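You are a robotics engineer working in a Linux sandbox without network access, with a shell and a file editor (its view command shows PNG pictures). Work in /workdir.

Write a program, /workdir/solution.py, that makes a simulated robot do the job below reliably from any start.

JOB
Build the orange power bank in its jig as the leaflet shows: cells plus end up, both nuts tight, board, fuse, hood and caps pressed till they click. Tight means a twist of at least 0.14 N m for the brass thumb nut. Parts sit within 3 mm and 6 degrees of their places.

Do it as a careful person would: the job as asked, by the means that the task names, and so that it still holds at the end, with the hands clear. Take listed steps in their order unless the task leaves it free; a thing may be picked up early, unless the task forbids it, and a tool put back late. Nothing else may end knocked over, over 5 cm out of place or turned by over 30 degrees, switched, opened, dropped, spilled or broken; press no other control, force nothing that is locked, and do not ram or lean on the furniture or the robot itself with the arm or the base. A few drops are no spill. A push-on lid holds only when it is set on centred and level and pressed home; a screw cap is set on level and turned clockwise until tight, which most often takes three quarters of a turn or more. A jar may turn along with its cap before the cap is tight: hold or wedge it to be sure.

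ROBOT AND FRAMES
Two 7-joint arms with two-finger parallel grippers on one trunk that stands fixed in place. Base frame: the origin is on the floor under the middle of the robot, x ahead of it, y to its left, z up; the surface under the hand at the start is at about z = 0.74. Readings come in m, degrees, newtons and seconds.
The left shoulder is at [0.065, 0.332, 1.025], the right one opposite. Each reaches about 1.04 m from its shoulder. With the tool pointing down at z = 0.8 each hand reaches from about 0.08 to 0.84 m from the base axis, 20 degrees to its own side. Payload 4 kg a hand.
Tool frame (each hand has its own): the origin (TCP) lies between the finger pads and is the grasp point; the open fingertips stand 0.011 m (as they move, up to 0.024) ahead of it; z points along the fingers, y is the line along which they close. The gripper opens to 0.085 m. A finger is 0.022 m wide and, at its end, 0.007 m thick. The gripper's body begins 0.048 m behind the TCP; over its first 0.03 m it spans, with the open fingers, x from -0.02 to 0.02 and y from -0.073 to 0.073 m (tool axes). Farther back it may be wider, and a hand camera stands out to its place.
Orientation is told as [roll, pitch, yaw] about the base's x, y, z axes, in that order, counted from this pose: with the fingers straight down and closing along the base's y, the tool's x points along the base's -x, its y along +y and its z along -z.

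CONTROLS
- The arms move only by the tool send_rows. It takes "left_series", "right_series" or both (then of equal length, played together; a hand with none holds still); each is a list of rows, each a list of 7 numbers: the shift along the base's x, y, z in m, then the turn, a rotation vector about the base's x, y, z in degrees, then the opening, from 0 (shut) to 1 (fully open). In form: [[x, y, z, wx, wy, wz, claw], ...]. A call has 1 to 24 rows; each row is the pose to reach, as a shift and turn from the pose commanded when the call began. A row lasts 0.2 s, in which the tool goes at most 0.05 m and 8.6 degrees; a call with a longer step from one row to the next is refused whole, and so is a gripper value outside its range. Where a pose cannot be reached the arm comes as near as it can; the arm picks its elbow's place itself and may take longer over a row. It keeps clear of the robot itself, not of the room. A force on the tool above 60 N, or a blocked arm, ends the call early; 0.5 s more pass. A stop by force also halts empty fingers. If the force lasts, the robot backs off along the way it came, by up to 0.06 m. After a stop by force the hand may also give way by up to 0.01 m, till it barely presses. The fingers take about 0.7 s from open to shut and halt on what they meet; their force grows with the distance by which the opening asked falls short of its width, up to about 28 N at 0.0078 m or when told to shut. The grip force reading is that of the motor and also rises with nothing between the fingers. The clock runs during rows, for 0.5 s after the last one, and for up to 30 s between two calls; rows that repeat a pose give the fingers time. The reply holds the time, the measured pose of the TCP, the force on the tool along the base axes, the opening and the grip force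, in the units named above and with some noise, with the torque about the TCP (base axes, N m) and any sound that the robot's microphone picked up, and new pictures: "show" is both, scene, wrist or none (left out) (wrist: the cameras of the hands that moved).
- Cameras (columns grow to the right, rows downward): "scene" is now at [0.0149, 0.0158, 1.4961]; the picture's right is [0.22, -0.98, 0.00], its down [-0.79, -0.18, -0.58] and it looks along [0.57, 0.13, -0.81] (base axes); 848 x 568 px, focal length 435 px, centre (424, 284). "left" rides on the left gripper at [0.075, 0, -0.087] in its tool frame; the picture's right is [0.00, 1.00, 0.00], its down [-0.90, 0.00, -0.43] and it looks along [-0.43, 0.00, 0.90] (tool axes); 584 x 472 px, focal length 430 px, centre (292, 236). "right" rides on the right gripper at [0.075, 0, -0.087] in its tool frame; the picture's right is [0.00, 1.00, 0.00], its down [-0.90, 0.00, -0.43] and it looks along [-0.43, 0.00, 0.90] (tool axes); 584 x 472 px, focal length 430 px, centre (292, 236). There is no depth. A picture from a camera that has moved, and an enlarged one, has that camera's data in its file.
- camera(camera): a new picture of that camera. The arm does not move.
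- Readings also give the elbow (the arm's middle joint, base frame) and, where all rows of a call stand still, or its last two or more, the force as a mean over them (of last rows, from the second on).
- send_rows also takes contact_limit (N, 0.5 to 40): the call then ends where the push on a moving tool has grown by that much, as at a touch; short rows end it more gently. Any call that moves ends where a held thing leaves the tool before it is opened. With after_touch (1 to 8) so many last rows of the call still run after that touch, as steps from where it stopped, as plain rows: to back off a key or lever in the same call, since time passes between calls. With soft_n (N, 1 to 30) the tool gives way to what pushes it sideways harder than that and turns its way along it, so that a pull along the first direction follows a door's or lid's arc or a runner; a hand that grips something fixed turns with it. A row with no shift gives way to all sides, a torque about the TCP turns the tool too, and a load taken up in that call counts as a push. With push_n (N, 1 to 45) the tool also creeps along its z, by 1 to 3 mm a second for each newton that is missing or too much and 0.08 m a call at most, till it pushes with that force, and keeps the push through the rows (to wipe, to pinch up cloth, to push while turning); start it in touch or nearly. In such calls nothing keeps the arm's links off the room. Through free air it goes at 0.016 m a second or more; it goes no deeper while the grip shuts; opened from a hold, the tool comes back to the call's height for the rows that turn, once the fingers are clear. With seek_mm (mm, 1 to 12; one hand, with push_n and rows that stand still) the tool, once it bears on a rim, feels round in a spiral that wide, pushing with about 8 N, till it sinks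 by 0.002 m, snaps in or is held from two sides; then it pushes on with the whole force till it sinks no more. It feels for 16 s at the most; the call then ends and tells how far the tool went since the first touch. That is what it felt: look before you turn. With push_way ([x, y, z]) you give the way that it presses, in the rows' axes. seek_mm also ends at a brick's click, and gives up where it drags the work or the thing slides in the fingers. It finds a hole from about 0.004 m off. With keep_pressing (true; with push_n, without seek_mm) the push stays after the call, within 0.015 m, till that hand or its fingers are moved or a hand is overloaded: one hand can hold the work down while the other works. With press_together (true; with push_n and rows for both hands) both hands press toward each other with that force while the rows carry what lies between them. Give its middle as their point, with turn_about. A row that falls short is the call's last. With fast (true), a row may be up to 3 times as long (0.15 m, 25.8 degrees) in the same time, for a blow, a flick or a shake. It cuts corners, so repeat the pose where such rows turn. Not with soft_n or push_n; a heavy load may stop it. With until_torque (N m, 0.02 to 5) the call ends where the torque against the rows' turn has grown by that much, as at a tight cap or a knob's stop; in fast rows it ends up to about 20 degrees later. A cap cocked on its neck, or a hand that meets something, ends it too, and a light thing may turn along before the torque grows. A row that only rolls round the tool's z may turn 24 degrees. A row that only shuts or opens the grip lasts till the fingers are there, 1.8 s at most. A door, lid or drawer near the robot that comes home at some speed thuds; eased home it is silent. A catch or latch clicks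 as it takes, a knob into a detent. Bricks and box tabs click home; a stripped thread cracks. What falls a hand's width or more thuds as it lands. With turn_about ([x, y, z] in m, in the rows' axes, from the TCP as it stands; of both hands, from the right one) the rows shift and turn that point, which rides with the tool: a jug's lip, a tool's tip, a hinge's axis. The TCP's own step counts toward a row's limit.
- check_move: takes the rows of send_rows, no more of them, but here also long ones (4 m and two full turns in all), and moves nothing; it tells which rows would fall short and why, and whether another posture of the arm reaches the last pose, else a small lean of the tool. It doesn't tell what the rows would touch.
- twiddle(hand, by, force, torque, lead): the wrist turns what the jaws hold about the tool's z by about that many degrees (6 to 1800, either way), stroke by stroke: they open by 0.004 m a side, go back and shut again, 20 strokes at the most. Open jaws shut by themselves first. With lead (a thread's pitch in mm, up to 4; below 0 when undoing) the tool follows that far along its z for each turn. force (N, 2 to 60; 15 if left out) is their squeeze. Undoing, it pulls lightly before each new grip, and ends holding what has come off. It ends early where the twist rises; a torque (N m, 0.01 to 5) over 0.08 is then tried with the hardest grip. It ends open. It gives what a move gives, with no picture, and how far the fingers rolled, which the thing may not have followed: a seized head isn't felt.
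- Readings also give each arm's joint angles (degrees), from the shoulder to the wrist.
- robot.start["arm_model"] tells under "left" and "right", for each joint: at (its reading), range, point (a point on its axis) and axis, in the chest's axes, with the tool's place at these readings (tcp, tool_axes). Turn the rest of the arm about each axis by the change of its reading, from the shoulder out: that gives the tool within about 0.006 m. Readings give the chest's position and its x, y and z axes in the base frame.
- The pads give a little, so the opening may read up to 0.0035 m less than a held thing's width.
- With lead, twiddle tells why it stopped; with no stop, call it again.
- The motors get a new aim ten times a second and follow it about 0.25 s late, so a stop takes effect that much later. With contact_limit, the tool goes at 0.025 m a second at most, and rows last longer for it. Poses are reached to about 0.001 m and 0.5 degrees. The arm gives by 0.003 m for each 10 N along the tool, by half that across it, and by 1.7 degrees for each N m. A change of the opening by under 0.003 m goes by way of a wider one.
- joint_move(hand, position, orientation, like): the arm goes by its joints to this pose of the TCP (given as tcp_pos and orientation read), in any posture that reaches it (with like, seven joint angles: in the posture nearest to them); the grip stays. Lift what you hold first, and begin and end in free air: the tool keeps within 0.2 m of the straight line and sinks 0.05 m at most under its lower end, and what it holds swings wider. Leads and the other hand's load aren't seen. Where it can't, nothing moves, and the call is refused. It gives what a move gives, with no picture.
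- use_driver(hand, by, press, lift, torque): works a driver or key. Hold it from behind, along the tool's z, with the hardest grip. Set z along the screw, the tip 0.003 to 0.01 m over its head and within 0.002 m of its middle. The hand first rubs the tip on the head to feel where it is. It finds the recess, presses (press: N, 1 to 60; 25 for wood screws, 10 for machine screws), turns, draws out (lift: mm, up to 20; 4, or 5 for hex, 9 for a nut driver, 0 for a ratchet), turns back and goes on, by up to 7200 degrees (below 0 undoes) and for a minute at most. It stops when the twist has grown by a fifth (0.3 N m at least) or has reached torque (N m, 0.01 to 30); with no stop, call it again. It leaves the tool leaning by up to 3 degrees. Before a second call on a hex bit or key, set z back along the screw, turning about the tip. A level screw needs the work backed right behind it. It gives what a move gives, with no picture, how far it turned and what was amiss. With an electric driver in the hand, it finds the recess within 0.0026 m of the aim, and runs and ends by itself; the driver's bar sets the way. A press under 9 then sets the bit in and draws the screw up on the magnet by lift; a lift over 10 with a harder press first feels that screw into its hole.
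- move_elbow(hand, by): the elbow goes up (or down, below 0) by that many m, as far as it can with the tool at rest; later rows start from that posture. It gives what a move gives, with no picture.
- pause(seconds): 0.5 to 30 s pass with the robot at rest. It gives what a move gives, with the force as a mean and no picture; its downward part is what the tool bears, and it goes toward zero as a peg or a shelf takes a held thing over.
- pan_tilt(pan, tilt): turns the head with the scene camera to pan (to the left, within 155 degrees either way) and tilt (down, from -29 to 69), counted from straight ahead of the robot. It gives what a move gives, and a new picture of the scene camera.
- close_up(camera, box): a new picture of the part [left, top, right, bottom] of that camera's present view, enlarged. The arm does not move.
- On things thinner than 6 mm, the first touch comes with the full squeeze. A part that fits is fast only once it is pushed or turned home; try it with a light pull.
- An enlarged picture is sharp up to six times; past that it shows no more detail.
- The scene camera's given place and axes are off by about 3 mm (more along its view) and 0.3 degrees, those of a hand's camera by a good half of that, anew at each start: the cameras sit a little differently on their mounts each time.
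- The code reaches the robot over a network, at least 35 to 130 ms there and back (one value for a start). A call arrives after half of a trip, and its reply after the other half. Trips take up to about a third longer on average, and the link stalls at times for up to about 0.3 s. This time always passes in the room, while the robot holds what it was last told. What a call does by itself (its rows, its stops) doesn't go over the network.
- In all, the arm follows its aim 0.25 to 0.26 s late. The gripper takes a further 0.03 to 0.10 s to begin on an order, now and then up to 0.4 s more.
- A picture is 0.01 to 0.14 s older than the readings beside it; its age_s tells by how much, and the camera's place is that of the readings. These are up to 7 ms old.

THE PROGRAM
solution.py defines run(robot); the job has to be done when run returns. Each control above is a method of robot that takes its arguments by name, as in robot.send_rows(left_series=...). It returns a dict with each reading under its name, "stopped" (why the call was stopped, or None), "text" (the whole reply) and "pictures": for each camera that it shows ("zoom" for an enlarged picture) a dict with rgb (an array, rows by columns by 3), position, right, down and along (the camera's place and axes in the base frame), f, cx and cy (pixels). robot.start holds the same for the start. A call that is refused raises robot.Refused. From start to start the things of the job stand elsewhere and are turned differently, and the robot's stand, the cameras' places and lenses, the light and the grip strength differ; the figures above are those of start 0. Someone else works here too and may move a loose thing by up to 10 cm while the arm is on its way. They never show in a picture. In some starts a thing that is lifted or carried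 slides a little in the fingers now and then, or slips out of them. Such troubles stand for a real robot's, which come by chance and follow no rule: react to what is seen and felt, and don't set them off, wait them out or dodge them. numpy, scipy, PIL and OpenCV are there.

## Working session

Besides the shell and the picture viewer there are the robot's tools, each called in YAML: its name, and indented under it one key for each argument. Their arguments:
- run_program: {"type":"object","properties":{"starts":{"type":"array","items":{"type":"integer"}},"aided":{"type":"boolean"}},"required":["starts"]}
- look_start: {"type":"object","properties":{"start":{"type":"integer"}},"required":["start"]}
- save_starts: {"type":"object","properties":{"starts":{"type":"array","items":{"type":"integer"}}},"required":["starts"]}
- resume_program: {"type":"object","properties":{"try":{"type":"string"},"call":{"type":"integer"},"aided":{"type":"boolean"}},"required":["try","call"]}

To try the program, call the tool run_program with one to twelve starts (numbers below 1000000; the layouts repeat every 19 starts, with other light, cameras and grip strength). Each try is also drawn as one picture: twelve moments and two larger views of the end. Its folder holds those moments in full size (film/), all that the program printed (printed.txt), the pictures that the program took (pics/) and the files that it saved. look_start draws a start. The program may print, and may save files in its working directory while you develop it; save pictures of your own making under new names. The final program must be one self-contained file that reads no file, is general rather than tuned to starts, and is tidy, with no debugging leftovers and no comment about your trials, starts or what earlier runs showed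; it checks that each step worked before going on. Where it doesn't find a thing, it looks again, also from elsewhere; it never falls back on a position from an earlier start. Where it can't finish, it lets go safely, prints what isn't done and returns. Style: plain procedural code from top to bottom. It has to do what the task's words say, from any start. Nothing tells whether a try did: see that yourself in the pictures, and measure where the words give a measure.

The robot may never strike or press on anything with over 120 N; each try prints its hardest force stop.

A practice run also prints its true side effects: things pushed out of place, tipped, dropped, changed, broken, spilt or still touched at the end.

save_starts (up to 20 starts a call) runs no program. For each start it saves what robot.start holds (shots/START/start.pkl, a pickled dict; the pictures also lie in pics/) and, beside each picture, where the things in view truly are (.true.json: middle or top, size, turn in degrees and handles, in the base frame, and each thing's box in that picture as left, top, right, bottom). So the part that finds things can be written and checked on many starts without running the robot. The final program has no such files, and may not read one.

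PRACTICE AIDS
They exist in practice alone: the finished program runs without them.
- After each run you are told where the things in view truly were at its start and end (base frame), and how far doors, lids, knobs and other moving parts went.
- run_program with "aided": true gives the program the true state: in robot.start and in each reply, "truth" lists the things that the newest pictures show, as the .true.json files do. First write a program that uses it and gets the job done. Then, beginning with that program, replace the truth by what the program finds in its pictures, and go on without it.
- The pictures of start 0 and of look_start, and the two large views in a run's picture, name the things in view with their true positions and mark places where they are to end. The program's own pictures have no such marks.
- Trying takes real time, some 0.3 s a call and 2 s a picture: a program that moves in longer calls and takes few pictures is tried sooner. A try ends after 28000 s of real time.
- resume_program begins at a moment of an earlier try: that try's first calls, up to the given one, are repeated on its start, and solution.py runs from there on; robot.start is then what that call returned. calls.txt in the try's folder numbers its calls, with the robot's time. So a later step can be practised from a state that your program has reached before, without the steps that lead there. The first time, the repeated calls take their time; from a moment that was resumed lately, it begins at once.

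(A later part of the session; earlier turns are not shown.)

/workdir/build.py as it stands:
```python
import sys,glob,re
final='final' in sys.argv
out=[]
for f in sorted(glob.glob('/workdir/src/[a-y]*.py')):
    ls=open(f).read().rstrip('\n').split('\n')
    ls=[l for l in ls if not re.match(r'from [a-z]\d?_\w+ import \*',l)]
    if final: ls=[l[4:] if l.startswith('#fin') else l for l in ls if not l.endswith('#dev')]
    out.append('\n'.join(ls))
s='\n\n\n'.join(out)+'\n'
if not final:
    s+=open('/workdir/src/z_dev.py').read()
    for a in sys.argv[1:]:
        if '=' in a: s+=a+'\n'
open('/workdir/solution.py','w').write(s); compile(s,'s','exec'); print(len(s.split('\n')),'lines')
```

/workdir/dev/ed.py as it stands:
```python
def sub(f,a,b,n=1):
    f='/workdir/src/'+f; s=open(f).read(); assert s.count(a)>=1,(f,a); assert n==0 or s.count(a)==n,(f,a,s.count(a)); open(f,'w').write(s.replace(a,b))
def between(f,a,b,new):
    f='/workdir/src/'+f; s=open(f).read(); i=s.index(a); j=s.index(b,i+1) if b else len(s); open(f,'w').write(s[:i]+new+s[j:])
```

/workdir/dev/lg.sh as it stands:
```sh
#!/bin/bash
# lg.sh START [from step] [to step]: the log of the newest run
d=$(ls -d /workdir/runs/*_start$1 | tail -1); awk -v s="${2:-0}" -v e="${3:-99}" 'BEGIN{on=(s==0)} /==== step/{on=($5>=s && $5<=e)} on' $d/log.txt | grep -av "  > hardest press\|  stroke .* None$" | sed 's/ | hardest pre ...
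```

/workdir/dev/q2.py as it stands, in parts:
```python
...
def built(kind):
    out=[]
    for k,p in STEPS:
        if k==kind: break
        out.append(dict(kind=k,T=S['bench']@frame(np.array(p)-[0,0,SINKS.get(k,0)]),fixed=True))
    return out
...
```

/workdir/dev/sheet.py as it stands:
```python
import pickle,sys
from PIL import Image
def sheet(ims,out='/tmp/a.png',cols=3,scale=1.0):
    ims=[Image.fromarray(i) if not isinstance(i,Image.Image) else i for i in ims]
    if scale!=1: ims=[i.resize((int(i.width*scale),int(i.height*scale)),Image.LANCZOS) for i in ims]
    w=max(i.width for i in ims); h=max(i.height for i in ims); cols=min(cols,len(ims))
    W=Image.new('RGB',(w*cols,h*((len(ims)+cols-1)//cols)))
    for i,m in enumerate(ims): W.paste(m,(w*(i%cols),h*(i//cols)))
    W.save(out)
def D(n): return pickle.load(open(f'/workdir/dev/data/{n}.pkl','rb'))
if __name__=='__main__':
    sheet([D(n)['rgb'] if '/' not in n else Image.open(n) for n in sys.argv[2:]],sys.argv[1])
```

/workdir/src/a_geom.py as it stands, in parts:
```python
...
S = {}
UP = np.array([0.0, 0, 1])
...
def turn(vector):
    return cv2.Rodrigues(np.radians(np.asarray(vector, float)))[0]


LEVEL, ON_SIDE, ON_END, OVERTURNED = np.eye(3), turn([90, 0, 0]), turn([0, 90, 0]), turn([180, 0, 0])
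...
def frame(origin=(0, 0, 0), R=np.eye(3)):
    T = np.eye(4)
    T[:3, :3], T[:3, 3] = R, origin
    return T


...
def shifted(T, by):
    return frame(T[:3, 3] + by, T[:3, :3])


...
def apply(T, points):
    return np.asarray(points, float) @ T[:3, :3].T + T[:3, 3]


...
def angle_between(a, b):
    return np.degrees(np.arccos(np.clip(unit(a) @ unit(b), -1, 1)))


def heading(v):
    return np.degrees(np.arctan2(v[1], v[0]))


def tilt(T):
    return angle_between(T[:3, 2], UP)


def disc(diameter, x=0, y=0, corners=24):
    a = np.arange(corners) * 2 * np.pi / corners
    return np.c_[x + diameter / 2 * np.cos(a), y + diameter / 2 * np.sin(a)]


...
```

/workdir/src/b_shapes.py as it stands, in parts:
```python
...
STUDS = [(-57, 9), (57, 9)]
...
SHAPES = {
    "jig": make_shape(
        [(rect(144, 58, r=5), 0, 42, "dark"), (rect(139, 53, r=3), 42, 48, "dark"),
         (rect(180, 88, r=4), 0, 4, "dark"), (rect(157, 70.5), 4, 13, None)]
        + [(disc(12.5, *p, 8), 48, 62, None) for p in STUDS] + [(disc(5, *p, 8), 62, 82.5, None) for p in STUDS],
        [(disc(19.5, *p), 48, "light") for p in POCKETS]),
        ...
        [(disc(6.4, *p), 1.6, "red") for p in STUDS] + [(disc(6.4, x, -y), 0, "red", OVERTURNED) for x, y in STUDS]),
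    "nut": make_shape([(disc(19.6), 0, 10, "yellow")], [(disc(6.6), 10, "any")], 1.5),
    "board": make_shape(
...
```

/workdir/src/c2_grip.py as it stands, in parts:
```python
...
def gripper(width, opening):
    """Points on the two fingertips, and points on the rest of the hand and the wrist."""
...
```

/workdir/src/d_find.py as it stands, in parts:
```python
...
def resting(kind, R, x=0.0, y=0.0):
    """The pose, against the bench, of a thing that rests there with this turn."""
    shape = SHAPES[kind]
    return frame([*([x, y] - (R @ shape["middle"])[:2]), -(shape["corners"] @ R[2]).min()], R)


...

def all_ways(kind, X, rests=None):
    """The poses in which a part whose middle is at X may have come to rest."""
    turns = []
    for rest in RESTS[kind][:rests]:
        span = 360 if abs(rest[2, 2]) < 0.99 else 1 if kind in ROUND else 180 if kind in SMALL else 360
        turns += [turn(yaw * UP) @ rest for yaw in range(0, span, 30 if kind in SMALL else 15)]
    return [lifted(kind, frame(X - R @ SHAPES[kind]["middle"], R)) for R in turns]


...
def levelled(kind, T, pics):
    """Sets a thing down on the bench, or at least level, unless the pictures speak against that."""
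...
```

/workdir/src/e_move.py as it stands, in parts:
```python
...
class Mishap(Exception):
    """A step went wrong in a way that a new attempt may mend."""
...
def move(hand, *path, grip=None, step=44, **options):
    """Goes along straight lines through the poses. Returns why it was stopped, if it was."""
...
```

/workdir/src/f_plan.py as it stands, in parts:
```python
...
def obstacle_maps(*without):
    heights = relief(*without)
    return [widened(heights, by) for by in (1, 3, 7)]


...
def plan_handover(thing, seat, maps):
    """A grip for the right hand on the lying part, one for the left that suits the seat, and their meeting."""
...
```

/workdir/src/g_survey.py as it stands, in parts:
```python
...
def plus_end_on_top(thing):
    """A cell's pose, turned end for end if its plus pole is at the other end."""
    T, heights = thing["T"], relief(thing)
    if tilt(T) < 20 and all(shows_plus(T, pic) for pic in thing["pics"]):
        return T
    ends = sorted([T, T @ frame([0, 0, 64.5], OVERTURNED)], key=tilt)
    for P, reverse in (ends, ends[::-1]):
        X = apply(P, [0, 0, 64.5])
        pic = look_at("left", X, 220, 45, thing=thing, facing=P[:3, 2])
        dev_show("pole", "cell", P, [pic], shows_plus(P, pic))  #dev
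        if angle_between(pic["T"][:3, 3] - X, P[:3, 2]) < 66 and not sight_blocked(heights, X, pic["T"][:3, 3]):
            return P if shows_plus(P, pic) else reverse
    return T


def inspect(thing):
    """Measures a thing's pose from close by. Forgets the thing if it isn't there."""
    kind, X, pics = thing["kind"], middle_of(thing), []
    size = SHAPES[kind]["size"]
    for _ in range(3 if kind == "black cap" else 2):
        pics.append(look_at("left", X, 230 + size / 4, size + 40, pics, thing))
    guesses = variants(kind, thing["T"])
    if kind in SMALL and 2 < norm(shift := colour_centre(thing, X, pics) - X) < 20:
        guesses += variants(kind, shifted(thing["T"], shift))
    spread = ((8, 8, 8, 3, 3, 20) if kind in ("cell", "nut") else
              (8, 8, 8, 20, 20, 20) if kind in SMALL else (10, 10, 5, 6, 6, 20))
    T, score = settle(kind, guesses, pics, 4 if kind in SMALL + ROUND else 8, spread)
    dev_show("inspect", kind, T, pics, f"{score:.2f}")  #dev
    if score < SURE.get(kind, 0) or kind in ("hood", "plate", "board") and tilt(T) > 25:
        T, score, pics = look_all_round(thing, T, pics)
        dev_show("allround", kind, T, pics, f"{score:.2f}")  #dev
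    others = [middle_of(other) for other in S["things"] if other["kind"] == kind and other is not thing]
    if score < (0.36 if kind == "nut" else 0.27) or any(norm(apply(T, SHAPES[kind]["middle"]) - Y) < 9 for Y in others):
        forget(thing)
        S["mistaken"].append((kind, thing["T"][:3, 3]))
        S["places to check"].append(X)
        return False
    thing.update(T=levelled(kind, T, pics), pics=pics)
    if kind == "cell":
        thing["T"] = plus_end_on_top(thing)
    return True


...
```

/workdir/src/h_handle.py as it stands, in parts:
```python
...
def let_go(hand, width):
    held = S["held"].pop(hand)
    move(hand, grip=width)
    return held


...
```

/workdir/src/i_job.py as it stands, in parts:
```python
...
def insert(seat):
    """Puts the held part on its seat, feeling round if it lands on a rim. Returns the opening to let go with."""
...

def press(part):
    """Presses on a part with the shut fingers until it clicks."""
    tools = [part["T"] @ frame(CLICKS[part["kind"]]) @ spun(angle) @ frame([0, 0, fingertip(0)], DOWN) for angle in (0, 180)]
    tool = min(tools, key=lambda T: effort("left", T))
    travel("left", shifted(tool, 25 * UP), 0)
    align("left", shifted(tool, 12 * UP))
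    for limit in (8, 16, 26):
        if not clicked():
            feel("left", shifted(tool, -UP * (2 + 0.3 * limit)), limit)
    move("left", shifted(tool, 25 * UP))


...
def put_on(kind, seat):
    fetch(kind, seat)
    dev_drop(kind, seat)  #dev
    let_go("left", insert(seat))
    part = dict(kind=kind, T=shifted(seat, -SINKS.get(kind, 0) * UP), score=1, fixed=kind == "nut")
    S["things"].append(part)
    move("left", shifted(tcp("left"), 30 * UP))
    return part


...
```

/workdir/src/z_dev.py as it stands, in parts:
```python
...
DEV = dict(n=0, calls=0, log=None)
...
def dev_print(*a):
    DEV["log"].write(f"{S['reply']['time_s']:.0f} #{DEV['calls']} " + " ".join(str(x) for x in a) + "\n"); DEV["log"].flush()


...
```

```bash
cd /workdir; awk '$2>698 && $2<722' runs/049_start105/calls.txt | tr '\n' ';'; cat > solution.py <<'EOF'
import numpy as np
def run(robot):
    def nuts(tag, r):
        c = robot.camera(camera="left")
        print(tag, r["left_tcp_pos"], r["left_force"], r["left_opening"], r["stopped"], [(t["centre"], t["tilt"]) for t in c["truth"] if "nut" in t["name"]][:1])
    def z(d, grip=0, **kw):
        n = max(1, int(abs(d) / 2.5 + 1))
        return robot.send_rows(left_series=[[0, 0, d / 1000 * i / n, 0, 0, 0, grip] for i in range(1, n + 1)], **kw)
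    nuts("shut", z(0))
    nuts("pull", z(16, contact_limit=6))
    nuts("down", z(-10.5, contact_limit=4))
    nuts("down", z(-3.7, contact_limit=4))
    nuts("down", z(-5, contact_limit=4))
EOF
cd dev; python - <<'EOF'
from sheet import *
sheet([Image.open(f'/workdir/runs/049_start105/pics/{n}_zoom.png').convert('RGB').crop((192,136,392,336)) for n in (492,528,486,523)],cols=4,scale=1.8)
EOF
grep -a -h -A12 "==== step 1[01] nut" ../runs/04[04]_*/log.txt | grep -a "push" | awk '{print $4, $0}' | sed 's/.*push/push/' | awk -F'[][]' '{n=split($2,a," "); printf "%s:%s ", $1, a[n]} END{print ""}' | sed 's/push //g; s/ :/:/g'
```

```text
493 698.4 s send_rows;494 699.2 s send_rows;495 700.4 s pause;496 700.5 s close_up;497 701.6 s send_rows;498 702.4 s send_rows;499 703.2 s send_rows;500 704.1 s send_rows;501 704.9 s send_rows;502 706.6 s send_rows;503 707.6 s send_rows;504 708.5 s send_rows;505 709.7 s send_rows;506 714.2 s joint_move;507 716.1 s send_rows;508 717.1 s send_rows;509 718.7 s send_rows;510 719.7 s send_rows;511 721.1 s send_rows;512 721.9 s send_rows;4:-0.6 4:-0.6 4:-0.6 4:-0.8 4:-0.5 4:-0.5 4:-0.6 4:-0.5 4:-0.5 4:-0.7 4:-0.6 4:-0.5 4:-0.5 4:-0.7 4:-0.6 4:-0.7 4:-0.5 4:-0.3 4:-0.8 4:-0.9 4:-0.8 4:-0.3 4:-0.6 4:-0.6 4:-0.5 4:-0.6 4:-0.4 4:-0.4 4:-0.6 4:-0.8 4:-0.6 4:-0.2 4:-0.4 4:-0.6 4:-0.8 4:-0.5 4:-0.6 4:-0.7 4:-0.8 4:-0.4 4:-0.3 4:-0.5 4:-0.5 4:-0.8 4:-0.5 4:0.9 4:-0.3 4:-0.1 
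```

resume_program:
  try: "049_start105"
  call: 551
  aided: true

```text
start 105: the program ran to its end; ended at 798 s after 10 calls; force stops 0; side effects: bank nut1 is still touched; picture: runs/051_start105/film.png
truly, at the start (base frame, m): teal cell middle [0.686, 0.39, 0.775], turned -130.0 degrees; teal cell middle [0.686, 0.35, 0.775], turned -93.0 degrees; teal cell middle [0.686, 0.31, 0.775], turned -56.0 degrees; teal cell middle [0.686, 0.27, 0.775], turned -19.0 degrees; teal cell middle [0.569, 0.434, 0.772], turned 110.0 degrees; teal cell middle [0.644, 0.35, 0.775], turned 55.0 degrees; teal cell middle [0.644, 0.31, 0.775], turned 92.0 degrees; teal cell middle [0.644, 0.27, 0.775], turned 129.0 degrees; white cell spacer middle [0.409, 0.085, 0.746], turned -55.0 degrees; red contact plate middle [0.411, 0.313, 0.748], turned 99.0 degrees; brass thumb nut middle [0.718, 0.22, 0.745], turned 29.0 degrees; brass thumb nut middle [0.742, -0.106, 0.745], turned -157.0 degrees; blue control board middle [0.572, 0.325, 0.757], turned -89.0 degrees; yellow fuse middle [0.63, 0.178, 0.743], turned 33.0 degrees; orange hood middle [0.694, 0.032, 0.771], turned -123.0 degrees; blue button cap middle [0.497, 0.019, 0.746], turned 154.0 degrees
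truly, at the end (base frame, m): teal cell middle [0.552, 0.168, 0.78], turned -156.0 degrees; teal cell middle [0.552, 0.144, 0.78], turned -60.0 degrees; teal cell middle [0.552, 0.192, 0.78], turned 92.0 degrees; teal cell middle [0.551, 0.119, 0.78], turned 53.0 degrees; white cell spacer middle [0.539, 0.156, 0.807], turned -90.0 degrees; red contact plate middle [0.539, 0.156, 0.821], turned -90.0 degrees; brass thumb nut middle [0.549, 0.213, 0.82], turned -172.0 degrees; brass thumb nut middle [0.742, -0.106, 0.745], turned -157.0 degrees; blue control board middle [0.572, 0.325, 0.757], turned -89.0 degrees; yellow fuse middle [0.63, 0.178, 0.743], turned 33.0 degrees; orange hood middle [0.694, 0.032, 0.771], turned -123.0 degrees; black dust cap middle [0.539, 0.037, 0.746], turned -99.0 degrees; black dust cap middle [0.461, -0.066, 0.746], turned 4.0 degrees; black cell case middle [0.54, 0.156, 0.783], turned -90.0 degrees; power bank leaflet middle [0.879, 0.131, 0.873], turned -89.0 degrees; red press pad middle [0.54, -0.29, 0.744], turned 0.0 degrees
shut [0.5491, 0.212, 0.8426] [-0.6, 1.6, -0.6] 0.0197 None [([0.548, 0.213, 0.82], 180)]
pull [0.5495, 0.2118, 0.8598] [0.2, -0.7, -0.6] 0.0197 None [([0.549, 0.213, 0.837], 180)]
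down [0.5493, 0.2123, 0.8477] [-0.4, 0.9, 0.1] 0.0197 None [([0.549, 0.213, 0.825], 180)]
down [0.5491, 0.2121, 0.8441] [0.5, 0.1, -0.5] 0.0197 None [([0.548, 0.213, 0.821], 180)]
down [0.5493, 0.2122, 0.8429] [0.3, -0.3, 0.4] 0.0197 stopped in row 3 (left hand): the force on the tool changed by as much as was asked; the commanded pose now lies on the row's line, as far along as the tool got [([0.549, 0.213, 0.82], 180)]
```

View /tmp/a.png

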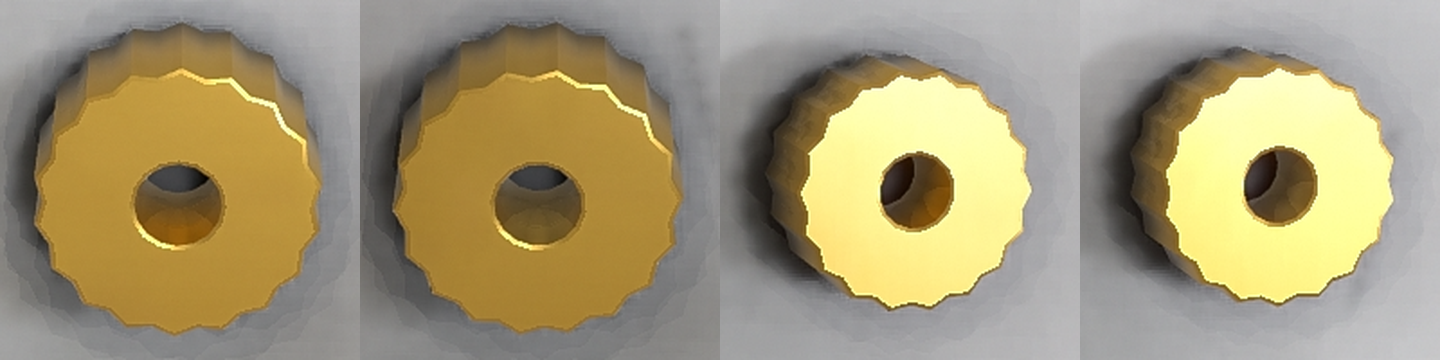

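```bash
cd /workdir; cp /tmp/final_2.py solution.py; d=runs/049_start97; ls $d/film | tr '\n' ' '; echo; python - <<'EOF'
import glob,re
d='/workdir/runs/049_start97'
calls=[l.split() for l in open(d+'/calls.txt')]
pc=[c for c in calls if c[3] in('camera','close_up','pan_tilt')]
pics=sorted((int(re.findall(r'(\d+)_\w+\.png',p)[0]),p.split('/')[-1]) for p in glob.glob(d+'/pics/*.png'))
pics=[p for p in pics if p[0]>0]
print(len(pc),len(pics))
print(' '.join(f"{c[0]}@{c[1]}={p[1][:-4]}" for c,p in zip(pc,pics) if 1500<float(c[1])<1720))
print(' '.join(f"{c[0]}:{c[3][:2]}" for c in calls if 1540<float(c[1])<1680))
EOF
```

```text
00_0s.png 01_61s.png 02_141s.png 03_225s.png 04_352s.png 05_537s.png 06_818s.png 07_1008s.png 08_1242s.png 09_1528s.png 10_1981s.png 11_2325s.png 
286 286
1057@1501.5=1118_zoom 1070@1519.3=1131_zoom 1081@1532.2=1143_zoom 1086@1538.8=1148_zoom 1091@1546.9=1153_zoom 1109@1569.5=1171_left 1113@1573.9=1175_left 1118@1580.6=1180_left 1123@1586.9=1185_zoom 1128@1593.1=1190_zoom 1133@1604.1=1195_zoom 1155@1633.4=1218_zoom 1160@1644.6=1223_zoom 1166@1661.0=1229_zoom 1182@1688.2=1245_zoom 1184@1689.3=1247_zoom 1198@1710.7=1262_left 1203@1717.4=1267_left
1087:se 1088:jo 1089:se 1090:pa 1091:cl 1092:se 1093:se 1094:se 1095:se 1096:se 1097:se 1098:se 1099:se 1100:se 1101:se 1102:se 1103:se 1104:se 1105:se 1106:jo 1107:se 1108:pa 1109:ca 1110:jo 1111:se 1112:pa 1113:ca 1114:se 1115:jo 1116:se 1117:pa 1118:ca 1119:se 1120:jo 1121:se 1122:pa 1123:cl 1124:se 1125:jo 1126:se 1127:pa 1128:cl 1129:se 1130:jo 1131:se 1132:pa 1133:cl 1134:se 1135:se 1136:se 1137:se 1138:se 1139:se 1140:se 1141:se 1142:se 1143:se 1144:se 1145:se 1146:jo 1147:se 1148:se 1149:se 1150:se 1151:se 1152:se 1153:se 1154:pa 1155:cl 1156:se 1157:jo 1158:se 1159:pa 1160:cl 1161:se 1162:jo 1163:jo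 1164:se 1165:pa 1166:cl 1167:se 1168:se 1169:se 1170:se 1171:se 1172:se 1173:se 1174:se 1175:se 1176:se 1177:jo
```

View /workdir/runs/049_start106/film.png

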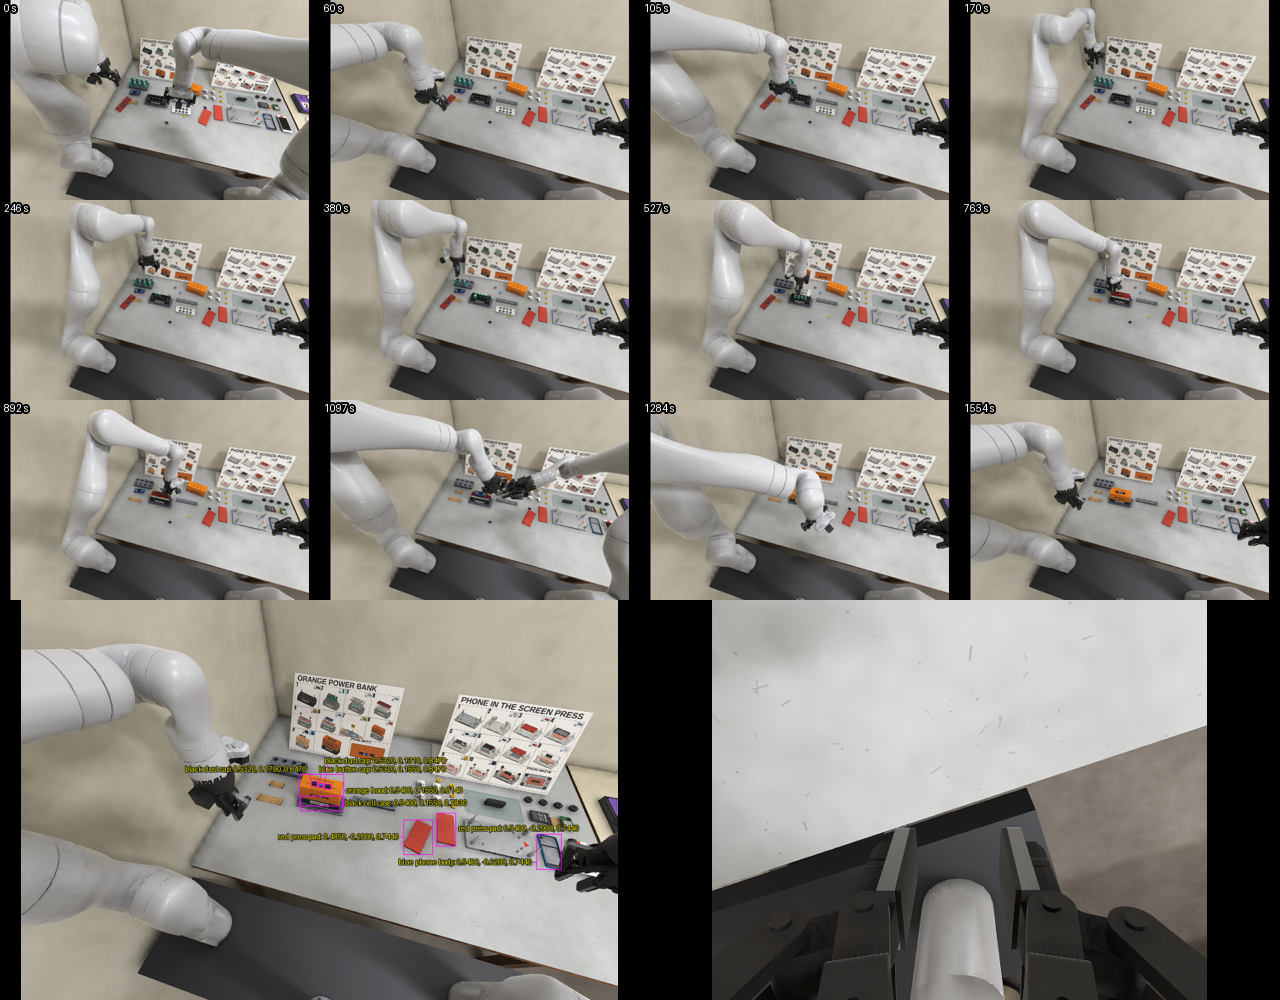

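```bash
cd /workdir/dev; python - <<'EOF'
from sheet import *
from PIL import ImageDraw
ims=[]
for n in (1153,1185,1195,1218,1223,1229,1245,1247):
    im=Image.open(f'/workdir/runs/049_start97/pics/{n}_zoom.png').convert('RGB').crop((132,76,452,396)); ImageDraw.Draw(im).text((4,4),f'{n}',fill=(255,0,0)); ims.append(im)
sheet(ims,cols=4,scale=.9)
EOF
awk '$1>=1176 && $1<=1198' ../runs/049_start97/calls.txt | tr '\n' ';'
```

```text
1176 1672.6 s send_rows;1177 1679.5 s joint_move;1178 1680.2 s send_rows;1179 1685.8 s joint_move;1180 1687.1 s send_rows;1181 1688.1 s pause;1182 1688.2 s close_up;1183 1689.3 s pause;1184 1689.3 s close_up;1185 1691.0 s send_rows;1186 1691.8 s send_rows;1187 1692.5 s send_rows;1188 1693.3 s send_rows;1189 1695.9 s send_rows;1190 1696.8 s send_rows;1191 1697.8 s send_rows;1192 1698.9 s send_rows;1193 1703.8 s joint_move;1194 1704.8 s send_rows;1195 1708.8 s joint_move;1196 1709.6 s send_rows;1197 1710.7 s pause;1198 1710.7 s camera;
```

View /tmp/a.png

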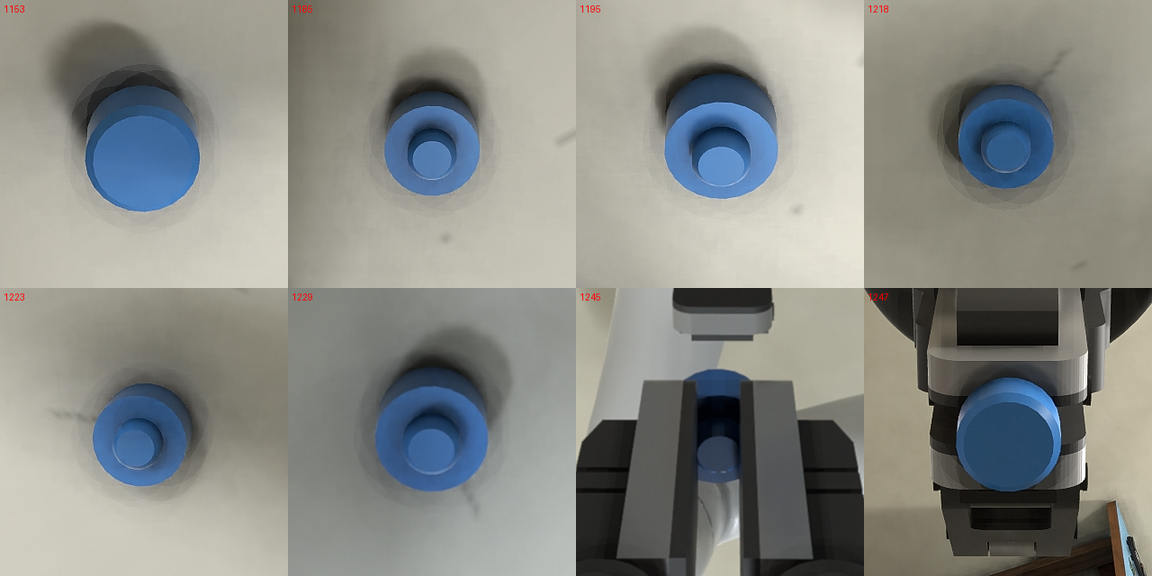

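```bash
cd /workdir; cat > solution.py <<'EOF'
import numpy as np
from PIL import Image
from scipy.spatial.transform import Rotation
np.set_printoptions(precision=1, suppress=True)
def tool(r, h):
    return 1000 * np.array(r[h + "_tcp_pos"]), Rotation.from_euler("xyz", r[h + "_orientation"], degrees=True).as_matrix() @ np.diag([-1., 1, -1])
def run(robot):
    def show(r):
        (p, R), (q, Q) = tool(r, "left"), tool(r, "right")
        print(r["time_s"], "left in right", (p - q) @ Q, R[:, 2] @ Q, np.array(r["left_force"]) @ R, np.array(r["right_force"]) @ Q, r["left_opening"], r["right_opening"], r["right_grasp_force"], r["stopped"])
    def snap(n):
        ims = [robot.close_up(camera=h, box=[172, 180, 412, 374]) for h in ("left", "right")]
        q, Q = tool(ims[1] if "right_tcp_pos" in ims[1] else r, "right")
        print([((1000 * np.array(t["centre"]) - q) @ Q, t.get("tilt")) for t in ims[1]["truth"] if "button" in t["name"]])
        Image.fromarray(np.hstack([i["pictures"]["zoom"]["rgb"] for i in ims])).save(f"take{n}.png")
    r = robot.start; show(r); snap(0)
    for i in range(6):
        r = robot.send_rows(left_series=[[*(tool(r, "left")[1][:, 2] / 1000).tolist(), 0, 0, 0, 24 / 85]], contact_limit=5); show(r)
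        if i in (2, 3): snap(i + 1)
EOF
```

```text
(no output)
```

resume_program:
  try: "049_start97"
  call: 1189
  aided: true

```text
start 97: the program ran to its end; ended at 1694 s after 12 calls; force stops 0; side effects: none; picture: runs/052_start97/film.png
truly, at the start (base frame, m): teal cell middle [0.736, 0.44, 0.775], turned -130.0 degrees; teal cell middle [0.736, 0.4, 0.775], turned -93.0 degrees; teal cell middle [0.736, 0.36, 0.775], turned -56.0 degrees; teal cell middle [0.736, 0.32, 0.775], turned -19.0 degrees; teal cell middle [0.694, 0.44, 0.775], turned 18.0 degrees; teal cell middle [0.694, 0.4, 0.775], turned 55.0 degrees; teal cell middle [0.694, 0.36, 0.775], turned 92.0 degrees; teal cell middle [0.694, 0.32, 0.775], turned 129.0 degrees; white cell spacer middle [0.516, -0.027, 0.746], turned -86.0 degrees; red contact plate middle [0.46, 0.144, 0.748], turned 66.0 degrees; brass thumb nut middle [0.728, 0.211, 0.745], turned -127.0 degrees; brass thumb nut middle [0.653, 0.266, 0.745], turned -68.0 degrees; blue control board middle [0.493, 0.317, 0.748], turned -97.0 degrees; yellow fuse middle [0.507, -0.137, 0.743], turned 49.0 degrees; orange hood middle [0.725, 0.05, 0.771], turned 94.0 degrees; blue button cap middle [0.689, 0.161, 0.746], turned 140.0 degrees
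truly, at the end (base frame, m): teal cell middle [0.578, 0.217, 0.78], turned -173.0 degrees; teal cell middle [0.602, 0.242, 0.78], turned -50.0 degrees; teal cell middle [0.602, 0.193, 0.78], turned -56.0 degrees; teal cell middle [0.602, 0.217, 0.78], turned -11.0 degrees; teal cell middle [0.578, 0.169, 0.78], turned -5.0 degrees; teal cell middle [0.578, 0.193, 0.78], turned 45.0 degrees; teal cell middle [0.578, 0.241, 0.78], turned 72.0 degrees; teal cell middle [0.602, 0.169, 0.78], turned 148.0 degrees; red contact plate middle [0.59, 0.205, 0.821], turned -90.0 degrees; brass thumb nut middle [0.599, 0.262, 0.82], turned -133.0 degrees; blue control board middle [0.59, 0.205, 0.831], turned -90.0 degrees; orange hood middle [0.59, 0.205, 0.814], turned -90.0 degrees; blue button cap middle [0.652, 0.171, 0.746], turned -162.0 degrees; black dust cap middle [0.582, 0.181, 0.849], turned 90.0 degrees; black cell case middle [0.59, 0.205, 0.783], turned -90.0 degrees; red press pad middle [0.59, -0.153, 0.744], turned 0.0 degrees
1688.0 left in right [-1.1 -0.7 56.4] [-0.  0. -1.] [-0.1 -0.1  0.4] [0.1 0.3 0.2] 0.0245 0.0 27.2 None
[(array([ 293.4, -119.7,  175.2]), 0)]
1689.2 left in right [-2.  -1.3 55.3] [-0.  0. -1.] [-0.5 -0.4 -1.1] [0.1 0.3 0.5] 0.0245 0.0 26.5 None
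1690.0 left in right [-2.2 -0.6 54.4] [-0.  0. -1.] [-0.1  0.6  0.2] [ 0.8 -0.  -0.3] 0.0245 0.0 27.0 None
1690.7 left in right [-1.1 -0.8 53.3] [-0.  0. -1.] [-0.4 -0.1 -0.8] [0.2 0.2 0.3] 0.0245 0.0 27.7 None
[(array([ 293.4, -119.7,  175.1]), 0)]
1691.9 left in right [-1.2 -0.9 52.2] [-0.  0. -1.] [-0.6  0.7 -0.2] [-0.3 -0.   0.2] 0.0245 0.0 27.6 None
[(array([ 293.4, -119.7,  175.1]), 0)]
1693.0 left in right [-1.3 -0.2 51. ] [-0.  0. -1.] [ 0.1 -1.3 -0.3] [-0.2 -0.2 -0. ] 0.0245 0.0 27.4 None
1693.8 left in right [-1.2 -0.4 50. ] [-0.  0. -1.] [0.4 0.4 0.9] [ 0.1 -0.2  0.1] 0.0245 0.0 27.4 None
```

```bash
cd /workdir/dev; cat > /tmp/e64.py <<'EOF'
from ed import *
sub('b_shapes.py','''[(disc(6.6), 10, "any")], 1.5)''','''[(disc(6.6), 10, "any"), (disc(6.6), 0, "any", OVERTURNED)], 1.5)''')
sub('d_find.py','''def all_ways(kind, X, rests=None):''','''def turned_over(kind, T):
    return T @ frame(2 * SHAPES[kind]["middle"], OVERTURNED)


def all_ways(kind, X, rests=None):''')
sub('g_survey.py','''[T, T @ frame([0, 0, 64.5], OVERTURNED)]''','''[T, turned_over("cell", T)]''')
sub('g_survey.py','''    thing.update(T=levelled(kind, T, pics), pics=pics)
''','''    if kind == "nut" and tilt(thing["T"]) - tilt(T) > 135:  # The pictures can't tell which way up it lies.
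        T = turned_over(kind, T)
    thing.update(T=levelled(kind, T, pics), pics=pics)
''')
sub('i_job.py','''def press(part):''','''def check_thread(seat):
    """A nut looks alike from both sides, but the wrong way up it slides down over the stud's thread."""
    held = S["held"]["left"]
    if (tcp("left") @ held["offset"] - seat)[2, 3] < -2.3:
        held.update(offset=turned_over("nut", held["offset"]), lay=turned_over("nut", seat))
        move("left", shifted(tcp("left"), 30 * UP))
        raise Mishap("the nut is the wrong way up")


def press(part):''')
sub('i_job.py','''    let_go("left", insert(seat))
''','''    release = insert(seat)
    if kind == "nut":
        check_thread(seat)
    let_go("left", release)
''')
open('/workdir/src/z_dev.py','a').write('''

FLIP = False
real_locate = locate


def locate(kind):
    thing = real_locate(kind)
    if FLIP and kind == "nut" and DEV.get("flipped", 0) <= sum(t["kind"] == "nut" and t["fixed"] for t in S["things"]):
        DEV["flipped"] = DEV.get("flipped", 0) + 1; thing["T"] = turned_over(kind, thing["T"]); dev_print("!! SCRIPTED flip")
    return thing
''')
EOF
PYTHONPATH=. python /tmp/e64.py; cat > q10.py <<'EOF'
from q2 import *
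kind='nut'
for st in STUDS:
  seat=S['bench']@frame([*st,80])
  for x,y in((130,-130),(60,-150),(-60,-160)):
    t=dict(kind=kind,T=turned_over(kind,S['bench']@resting(kind,turn(x*UP),x,y)),fixed=False); S['things']=base+built(kind)+[t]
    p=plan_handover(t,seat,obstacle_maps(t))
    def desc(g): T=g['tool']; tips=apply(T,gripper(g['width'],g['width'])[0]); return f"lean {angle_between(T[:3,2],UP):.0f} tips {tips[:,2].min():.1f}..{tips[:,2].max():.1f} y{heading(T[:,1]):.0f}"
    print(p and (f"{p['cost']:.1f}",desc(p['give']),desc(p['take']),p['meeting'][:3,3]))
EOF
python q10.py
```

```text
[539.69 155.01 739.76]
('7.9', 'lean 0 tips -24.0..4.0 y90', 'lean 180 tips 5.4..33.4 y-135', array([440.  , -50.  , 979.76]))
('8.1', 'lean 0 tips -24.0..4.0 y-30', 'lean 180 tips 5.4..33.4 y45', array([440.  , -50.  , 979.76]))
('10.7', 'lean 10 tips -27.2..4.2 y150', 'lean 180 tips 5.4..33.4 y-135', array([440.  , -50.  , 979.76]))
('7.9', 'lean 0 tips -24.0..4.0 y90', 'lean 180 tips 5.4..33.4 y-135', array([440.  , -50.  , 979.76]))
('8.1', 'lean 0 tips -24.0..4.0 y-30', 'lean 180 tips 5.4..33.4 y45', array([440.  , -50.  , 979.76]))
('10.7', 'lean 10 tips -27.2..4.2 y150', 'lean 180 tips 5.4..33.4 y-135', array([440.  , -50.  , 979.76]))
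```

```bash
cd /workdir; python build.py MAX_TIME=1700 MAX_TROUBLES=12 FLIP=True 'STEPS[:]=STEPS[8:13]'
```

```text
1904 lines
```

run_program:
  starts: [105,110,97,102]

```text
start 105: the program ran to its end; ended at 1015 s after 626 calls; force stops 0; side effects: none; picture: runs/053_start105/film.png
truly, at the start (base frame, m): teal cell middle [0.686, 0.39, 0.775], turned -130.0 degrees; teal cell middle [0.686, 0.35, 0.775], turned -93.0 degrees; teal cell middle [0.686, 0.31, 0.775], turned -56.0 degrees; teal cell middle [0.686, 0.27, 0.775], turned -19.0 degrees; teal cell middle [0.569, 0.434, 0.772], turned 110.0 degrees; teal cell middle [0.644, 0.35, 0.775], turned 55.0 degrees; teal cell middle [0.644, 0.31, 0.775], turned 92.0 degrees; teal cell middle [0.644, 0.27, 0.775], turned 129.0 degrees; white cell spacer middle [0.409, 0.085, 0.746], turned -55.0 degrees; red contact plate middle [0.411, 0.313, 0.748], turned 99.0 degrees; brass thumb nut middle [0.718, 0.22, 0.745], turned 29.0 degrees; brass thumb nut middle [0.742, -0.106, 0.745], turned -157.0 degrees; blue control board middle [0.572, 0.325, 0.757], turned -89.0 degrees; yellow fuse middle [0.63, 0.178, 0.743], turned 33.0 degrees; orange hood middle [0.694, 0.032, 0.771], turned -123.0 degrees; blue button cap middle [0.497, 0.019, 0.746], turned 154.0 degrees
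truly, at the end (base frame, m): teal cell middle [0.686, 0.39, 0.775], turned -130.0 degrees; teal cell middle [0.686, 0.35, 0.775], turned -93.0 degrees; teal cell middle [0.686, 0.31, 0.775], turned -56.0 degrees; teal cell middle [0.686, 0.27, 0.775], turned -19.0 degrees; teal cell middle [0.569, 0.434, 0.772], turned 110.0 degrees; teal cell middle [0.644, 0.35, 0.775], turned 55.0 degrees; teal cell middle [0.644, 0.31, 0.775], turned 92.0 degrees; teal cell middle [0.644, 0.27, 0.775], turned 129.0 degrees; white cell spacer middle [0.54, 0.155, 0.807], turned -89.0 degrees; red contact plate middle [0.54, 0.154, 0.821], turned -90.0 degrees; brass thumb nut middle [0.549, 0.212, 0.82], turned 76.0 degrees; brass thumb nut middle [0.549, 0.098, 0.82], turned -55.0 degrees; blue control board middle [0.572, 0.325, 0.757], turned -89.0 degrees; orange hood middle [0.694, 0.032, 0.771], turned -123.0 degrees; blue button cap middle [0.497, 0.019, 0.746], turned 154.0 degrees; black dust cap middle [0.539, 0.037, 0.746], turned -99.0 degrees
[379s] Trouble: the nut slipped out of the left hand.
[702s] Trouble: the nut is the wrong way up.
[746s] Trouble: the nut slipped out of the right hand.
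[1014s] The power bank is built.

start 110: the program ran to its end; ended at 1114 s after 689 calls; force stops 0; side effects: none; picture: runs/053_start110/film.png
truly, at the start (base frame, m): teal cell middle [0.686, 0.39, 0.775], turned -130.0 degrees; teal cell middle [0.686, 0.35, 0.775], turned -93.0 degrees; teal cell middle [0.686, 0.31, 0.775], turned -56.0 degrees; teal cell middle [0.686, 0.27, 0.775], turned -19.0 degrees; teal cell middle [0.644, 0.39, 0.775], turned 18.0 degrees; teal cell middle [0.644, 0.35, 0.775], turned 55.0 degrees; teal cell middle [0.644, 0.31, 0.775], turned 92.0 degrees; teal cell middle [0.644, 0.27, 0.775], turned 129.0 degrees; white cell spacer middle [0.426, 0.064, 0.746], turned -99.0 degrees; red contact plate middle [0.309, 0.194, 0.748], turned -91.0 degrees; brass thumb nut middle [0.661, 0.107, 0.745], turned -155.0 degrees; brass thumb nut middle [0.727, 0.054, 0.745], turned -6.0 degrees; blue control board middle [0.573, 0.378, 0.756], turned -74.0 degrees; yellow fuse middle [0.631, 0.176, 0.743], turned -143.0 degrees; orange hood middle [0.669, -0.087, 0.771], turned 85.0 degrees; blue button cap middle [0.515, 0.021, 0.746], turned 125.0 degrees
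truly, at the end (base frame, m): teal cell middle [0.686, 0.39, 0.775], turned -130.0 degrees; teal cell middle [0.686, 0.35, 0.775], turned -93.0 degrees; teal cell middle [0.686, 0.31, 0.775], turned -56.0 degrees; teal cell middle [0.686, 0.27, 0.775], turned -19.0 degrees; teal cell middle [0.644, 0.39, 0.775], turned 18.0 degrees; teal cell middle [0.644, 0.35, 0.775], turned 55.0 degrees; teal cell middle [0.644, 0.31, 0.775], turned 92.0 degrees; teal cell middle [0.644, 0.27, 0.775], turned 129.0 degrees; white cell spacer middle [0.54, 0.155, 0.807], turned -90.0 degrees; red contact plate middle [0.541, 0.154, 0.821], turned -90.0 degrees; brass thumb nut middle [0.549, 0.212, 0.82], turned 73.0 degrees; brass thumb nut middle [0.549, 0.098, 0.82], turned -45.0 degrees; blue control board middle [0.573, 0.378, 0.756], turned -74.0 degrees; yellow fuse middle [0.631, 0.176, 0.743], turned -143.0 degrees; orange hood middle [0.669, -0.087, 0.771], turned 85.0 degrees; blue button cap middle [0.515, 0.021, 0.746], turned 125.0 degrees
[455s] Trouble: the nut is the wrong way up.
[830s] Trouble: the left hand could not take the nut.
[844s] Trouble: the nut slipped out of the right hand.
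[1114s] The power bank is built.

start 97: the program ran to its end; ended at 1146 s after 755 calls; force stops 0; side effects: none; picture: runs/053_start97/film.png
truly, at the start (base frame, m): teal cell middle [0.736, 0.44, 0.775], turned -130.0 degrees; teal cell middle [0.736, 0.4, 0.775], turned -93.0 degrees; teal cell middle [0.736, 0.36, 0.775], turned -56.0 degrees; teal cell middle [0.736, 0.32, 0.775], turned -19.0 degrees; teal cell middle [0.694, 0.44, 0.775], turned 18.0 degrees; teal cell middle [0.694, 0.4, 0.775], turned 55.0 degrees; teal cell middle [0.694, 0.36, 0.775], turned 92.0 degrees; teal cell middle [0.694, 0.32, 0.775], turned 129.0 degrees; white cell spacer middle [0.516, -0.027, 0.746], turned -86.0 degrees; red contact plate middle [0.46, 0.144, 0.748], turned 66.0 degrees; brass thumb nut middle [0.728, 0.211, 0.745], turned -127.0 degrees; brass thumb nut middle [0.653, 0.266, 0.745], turned -68.0 degrees; blue control board middle [0.493, 0.317, 0.748], turned -97.0 degrees; yellow fuse middle [0.507, -0.137, 0.743], turned 49.0 degrees; orange hood middle [0.725, 0.05, 0.771], turned 94.0 degrees; blue button cap middle [0.689, 0.161, 0.746], turned 140.0 degrees
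truly, at the end (base frame, m): teal cell middle [0.736, 0.44, 0.775], turned -130.0 degrees; teal cell middle [0.736, 0.4, 0.775], turned -93.0 degrees; teal cell middle [0.736, 0.36, 0.775], turned -56.0 degrees; teal cell middle [0.736, 0.32, 0.775], turned -19.0 degrees; teal cell middle [0.694, 0.44, 0.775], turned 18.0 degrees; teal cell middle [0.694, 0.4, 0.775], turned 55.0 degrees; teal cell middle [0.694, 0.36, 0.775], turned 92.0 degrees; teal cell middle [0.694, 0.32, 0.775], turned 129.0 degrees; white cell spacer middle [0.59, 0.205, 0.807], turned -90.0 degrees; red contact plate middle [0.591, 0.205, 0.821], turned -90.0 degrees; brass thumb nut middle [0.599, 0.148, 0.82], turned 139.0 degrees; brass thumb nut middle [0.599, 0.262, 0.82], turned -59.0 degrees; blue control board middle [0.493, 0.317, 0.748], turned -97.0 degrees; yellow fuse middle [0.507, -0.137, 0.743], turned 49.0 degrees; orange hood middle [0.725, 0.05, 0.771], turned 94.0 degrees; black dust cap middle [0.425, 0.023, 0.746], turned 84.0 degrees
[431s] Trouble: the nut is the wrong way up.
[817s] Trouble: the nut is the wrong way up.
[857s] Trouble: the nut slipped out of the right hand.
[858s] Trouble: the right arm was stopped: stopped (right hand): the held thing left the tool; the commanded pose is now the measured one.
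[1146s] The power bank is built.

start 102: the program ran to its end; ended at 882 s after 565 calls; force stops 0; side effects: none; picture: runs/053_start102/film.png
truly, at the start (base frame, m): teal cell middle [0.736, 0.49, 0.775], turned -130.0 degrees; teal cell middle [0.736, 0.45, 0.775], turned -93.0 degrees; teal cell middle [0.736, 0.41, 0.775], turned -56.0 degrees; teal cell middle [0.736, 0.37, 0.775], turned -19.0 degrees; teal cell middle [0.595, 0.533, 0.772], turned 61.0 degrees; teal cell middle [0.694, 0.45, 0.775], turned 55.0 degrees; teal cell middle [0.694, 0.41, 0.775], turned 92.0 degrees; teal cell middle [0.694, 0.37, 0.775], turned 129.0 degrees; white cell spacer middle [0.433, 0.165, 0.746], turned -62.0 degrees; red contact plate middle [0.407, 0.374, 0.748], turned -7.0 degrees; brass thumb nut middle [0.685, 0.288, 0.745], turned 65.0 degrees; brass thumb nut middle [0.666, 0.162, 0.745], turned 140.0 degrees; blue control board middle [0.629, 0.426, 0.757], turned -87.0 degrees; orange hood middle [0.743, 0.151, 0.771], turned -78.0 degrees; blue button cap middle [0.609, -0.071, 0.754], turned 18.0 degrees; black dust cap middle [0.465, 0.138, 0.753], turned -85.0 degrees
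truly, at the end (base frame, m): teal cell middle [0.736, 0.49, 0.775], turned -130.0 degrees; teal cell middle [0.736, 0.45, 0.775], turned -93.0 degrees; teal cell middle [0.736, 0.41, 0.775], turned -56.0 degrees; teal cell middle [0.736, 0.37, 0.775], turned -19.0 degrees; teal cell middle [0.595, 0.533, 0.772], turned 61.0 degrees; teal cell middle [0.694, 0.45, 0.775], turned 55.0 degrees; teal cell middle [0.694, 0.41, 0.775], turned 92.0 degrees; teal cell middle [0.694, 0.37, 0.775], turned 129.0 degrees; white cell spacer middle [0.59, 0.256, 0.807], turned -90.0 degrees; red contact plate middle [0.59, 0.255, 0.821], turned -90.0 degrees; brass thumb nut middle [0.599, 0.312, 0.82], turned 31.0 degrees; brass thumb nut middle [0.599, 0.198, 0.82], turned -80.0 degrees; blue control board middle [0.629, 0.426, 0.757], turned -87.0 degrees; orange hood middle [0.743, 0.151, 0.771], turned -78.0 degrees; blue button cap middle [0.609, -0.071, 0.754], turned 18.0 degrees; black dust cap middle [0.428, 0.03, 0.746], turned -86.0 degrees
[409s] Trouble: the nut is the wrong way up.
[412s] Trouble: the nut slipped out of the left hand.
[882s] The power bank is built.
```

```bash
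cd /workdir; W=130 dev/lg.sh 105 2 2 | head -48; python build.py final
```

```text
250 #155 ==== step 2 nut cpu 14
265 #165   inspect v10 nut 0.55 [-63.8 178.9   5.4] yaw 89.6 tilt 0.6
265 #165 !! SCRIPTED flip
265 #165 plan nut direct inf None
265 #165 pick left nut cost 0.4 lean 0 open 30
275 #171   hover v11 nut 0.73 [-63.7 178.8   5. ] yaw 89.7 tilt 180.0
283 #178   got [ 0.2 -0.3  0.1] 20.0
312 #194   inspect v12 nut 0.60 [ 124.1 -109.4    5.2] yaw 88.8 tilt 1.0
312 #194 plan nut direct inf handover 7.9
312 #194 pick right nut cost 1.8 lean 0 open 30
326 #200   hover v13 nut 0.75 [ 124.1 -109.3    5. ] yaw 88.8 tilt 180.0
332 #205   got [-0.6  0.1  0.1] 19.7
354 #215   held v14 nut 0.59 [ 1.   0.1 -0.5][0.1 1.1 0. ] [ 200.4 -101.9  239. ] yaw -90.1 tilt 90.9
379 #231   > heard: thud | stopped (left hand): the held thing left the tool
379 #231 !! Trouble: the nut slipped out of the left hand.
379 #231 ==== step 2 nut cpu 20
400 #242 stock v15 hood [124 153  30] 0.83; board [-171   32   18] 0.61; black cap [221 -80   5] 0.76; black cap [118  -2   6] 0.6
416 #252   inspect v16 nut 0.57 [162.8 -97.1   5.3] yaw 88.7 tilt 0.4
416 #252 plan nut direct 0.2 None
416 #252 pick left nut cost 0.2 lean 0 open 30
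421 #256   hover v17 nut 0.71 [162.8 -97.1   5.1] yaw 88.7 tilt 0.0
427 #261   got [ 0.3 -0.3  0. ] 19.9
434 #266   held v18 nut 0.53 [0.2 0.  0.3][-0.   2.6 -0. ] [-56.5   9.6 107. ] yaw 104.8 tilt 2.6
440 #272   push 4 [ 0.3 -0.3 -0.2] [0.1, -1.0, 0.0] False
591 #362   stroke 26 0.15 91 [0.01, 0.0, -0.04] [-0.7, 0.3, 0.1] 21.7 19.7 stopped in row 4 (left hand): the torque grew by the am
601 #368   stroke 28 0.15 128 [-0.01, 0.05, -0.03] [0.8, 1.4, 0.4] 21.9 20.1 stopped in row 3 (left hand): the torque grew by the 
610 #374   seated v19 nut 0.68 [-0.5  0.1 -0.4] [ 1.3 -0.7  0.2] [-57.1   8.5  79.2] yaw 0.2 tilt 1.4
1692 lines
```

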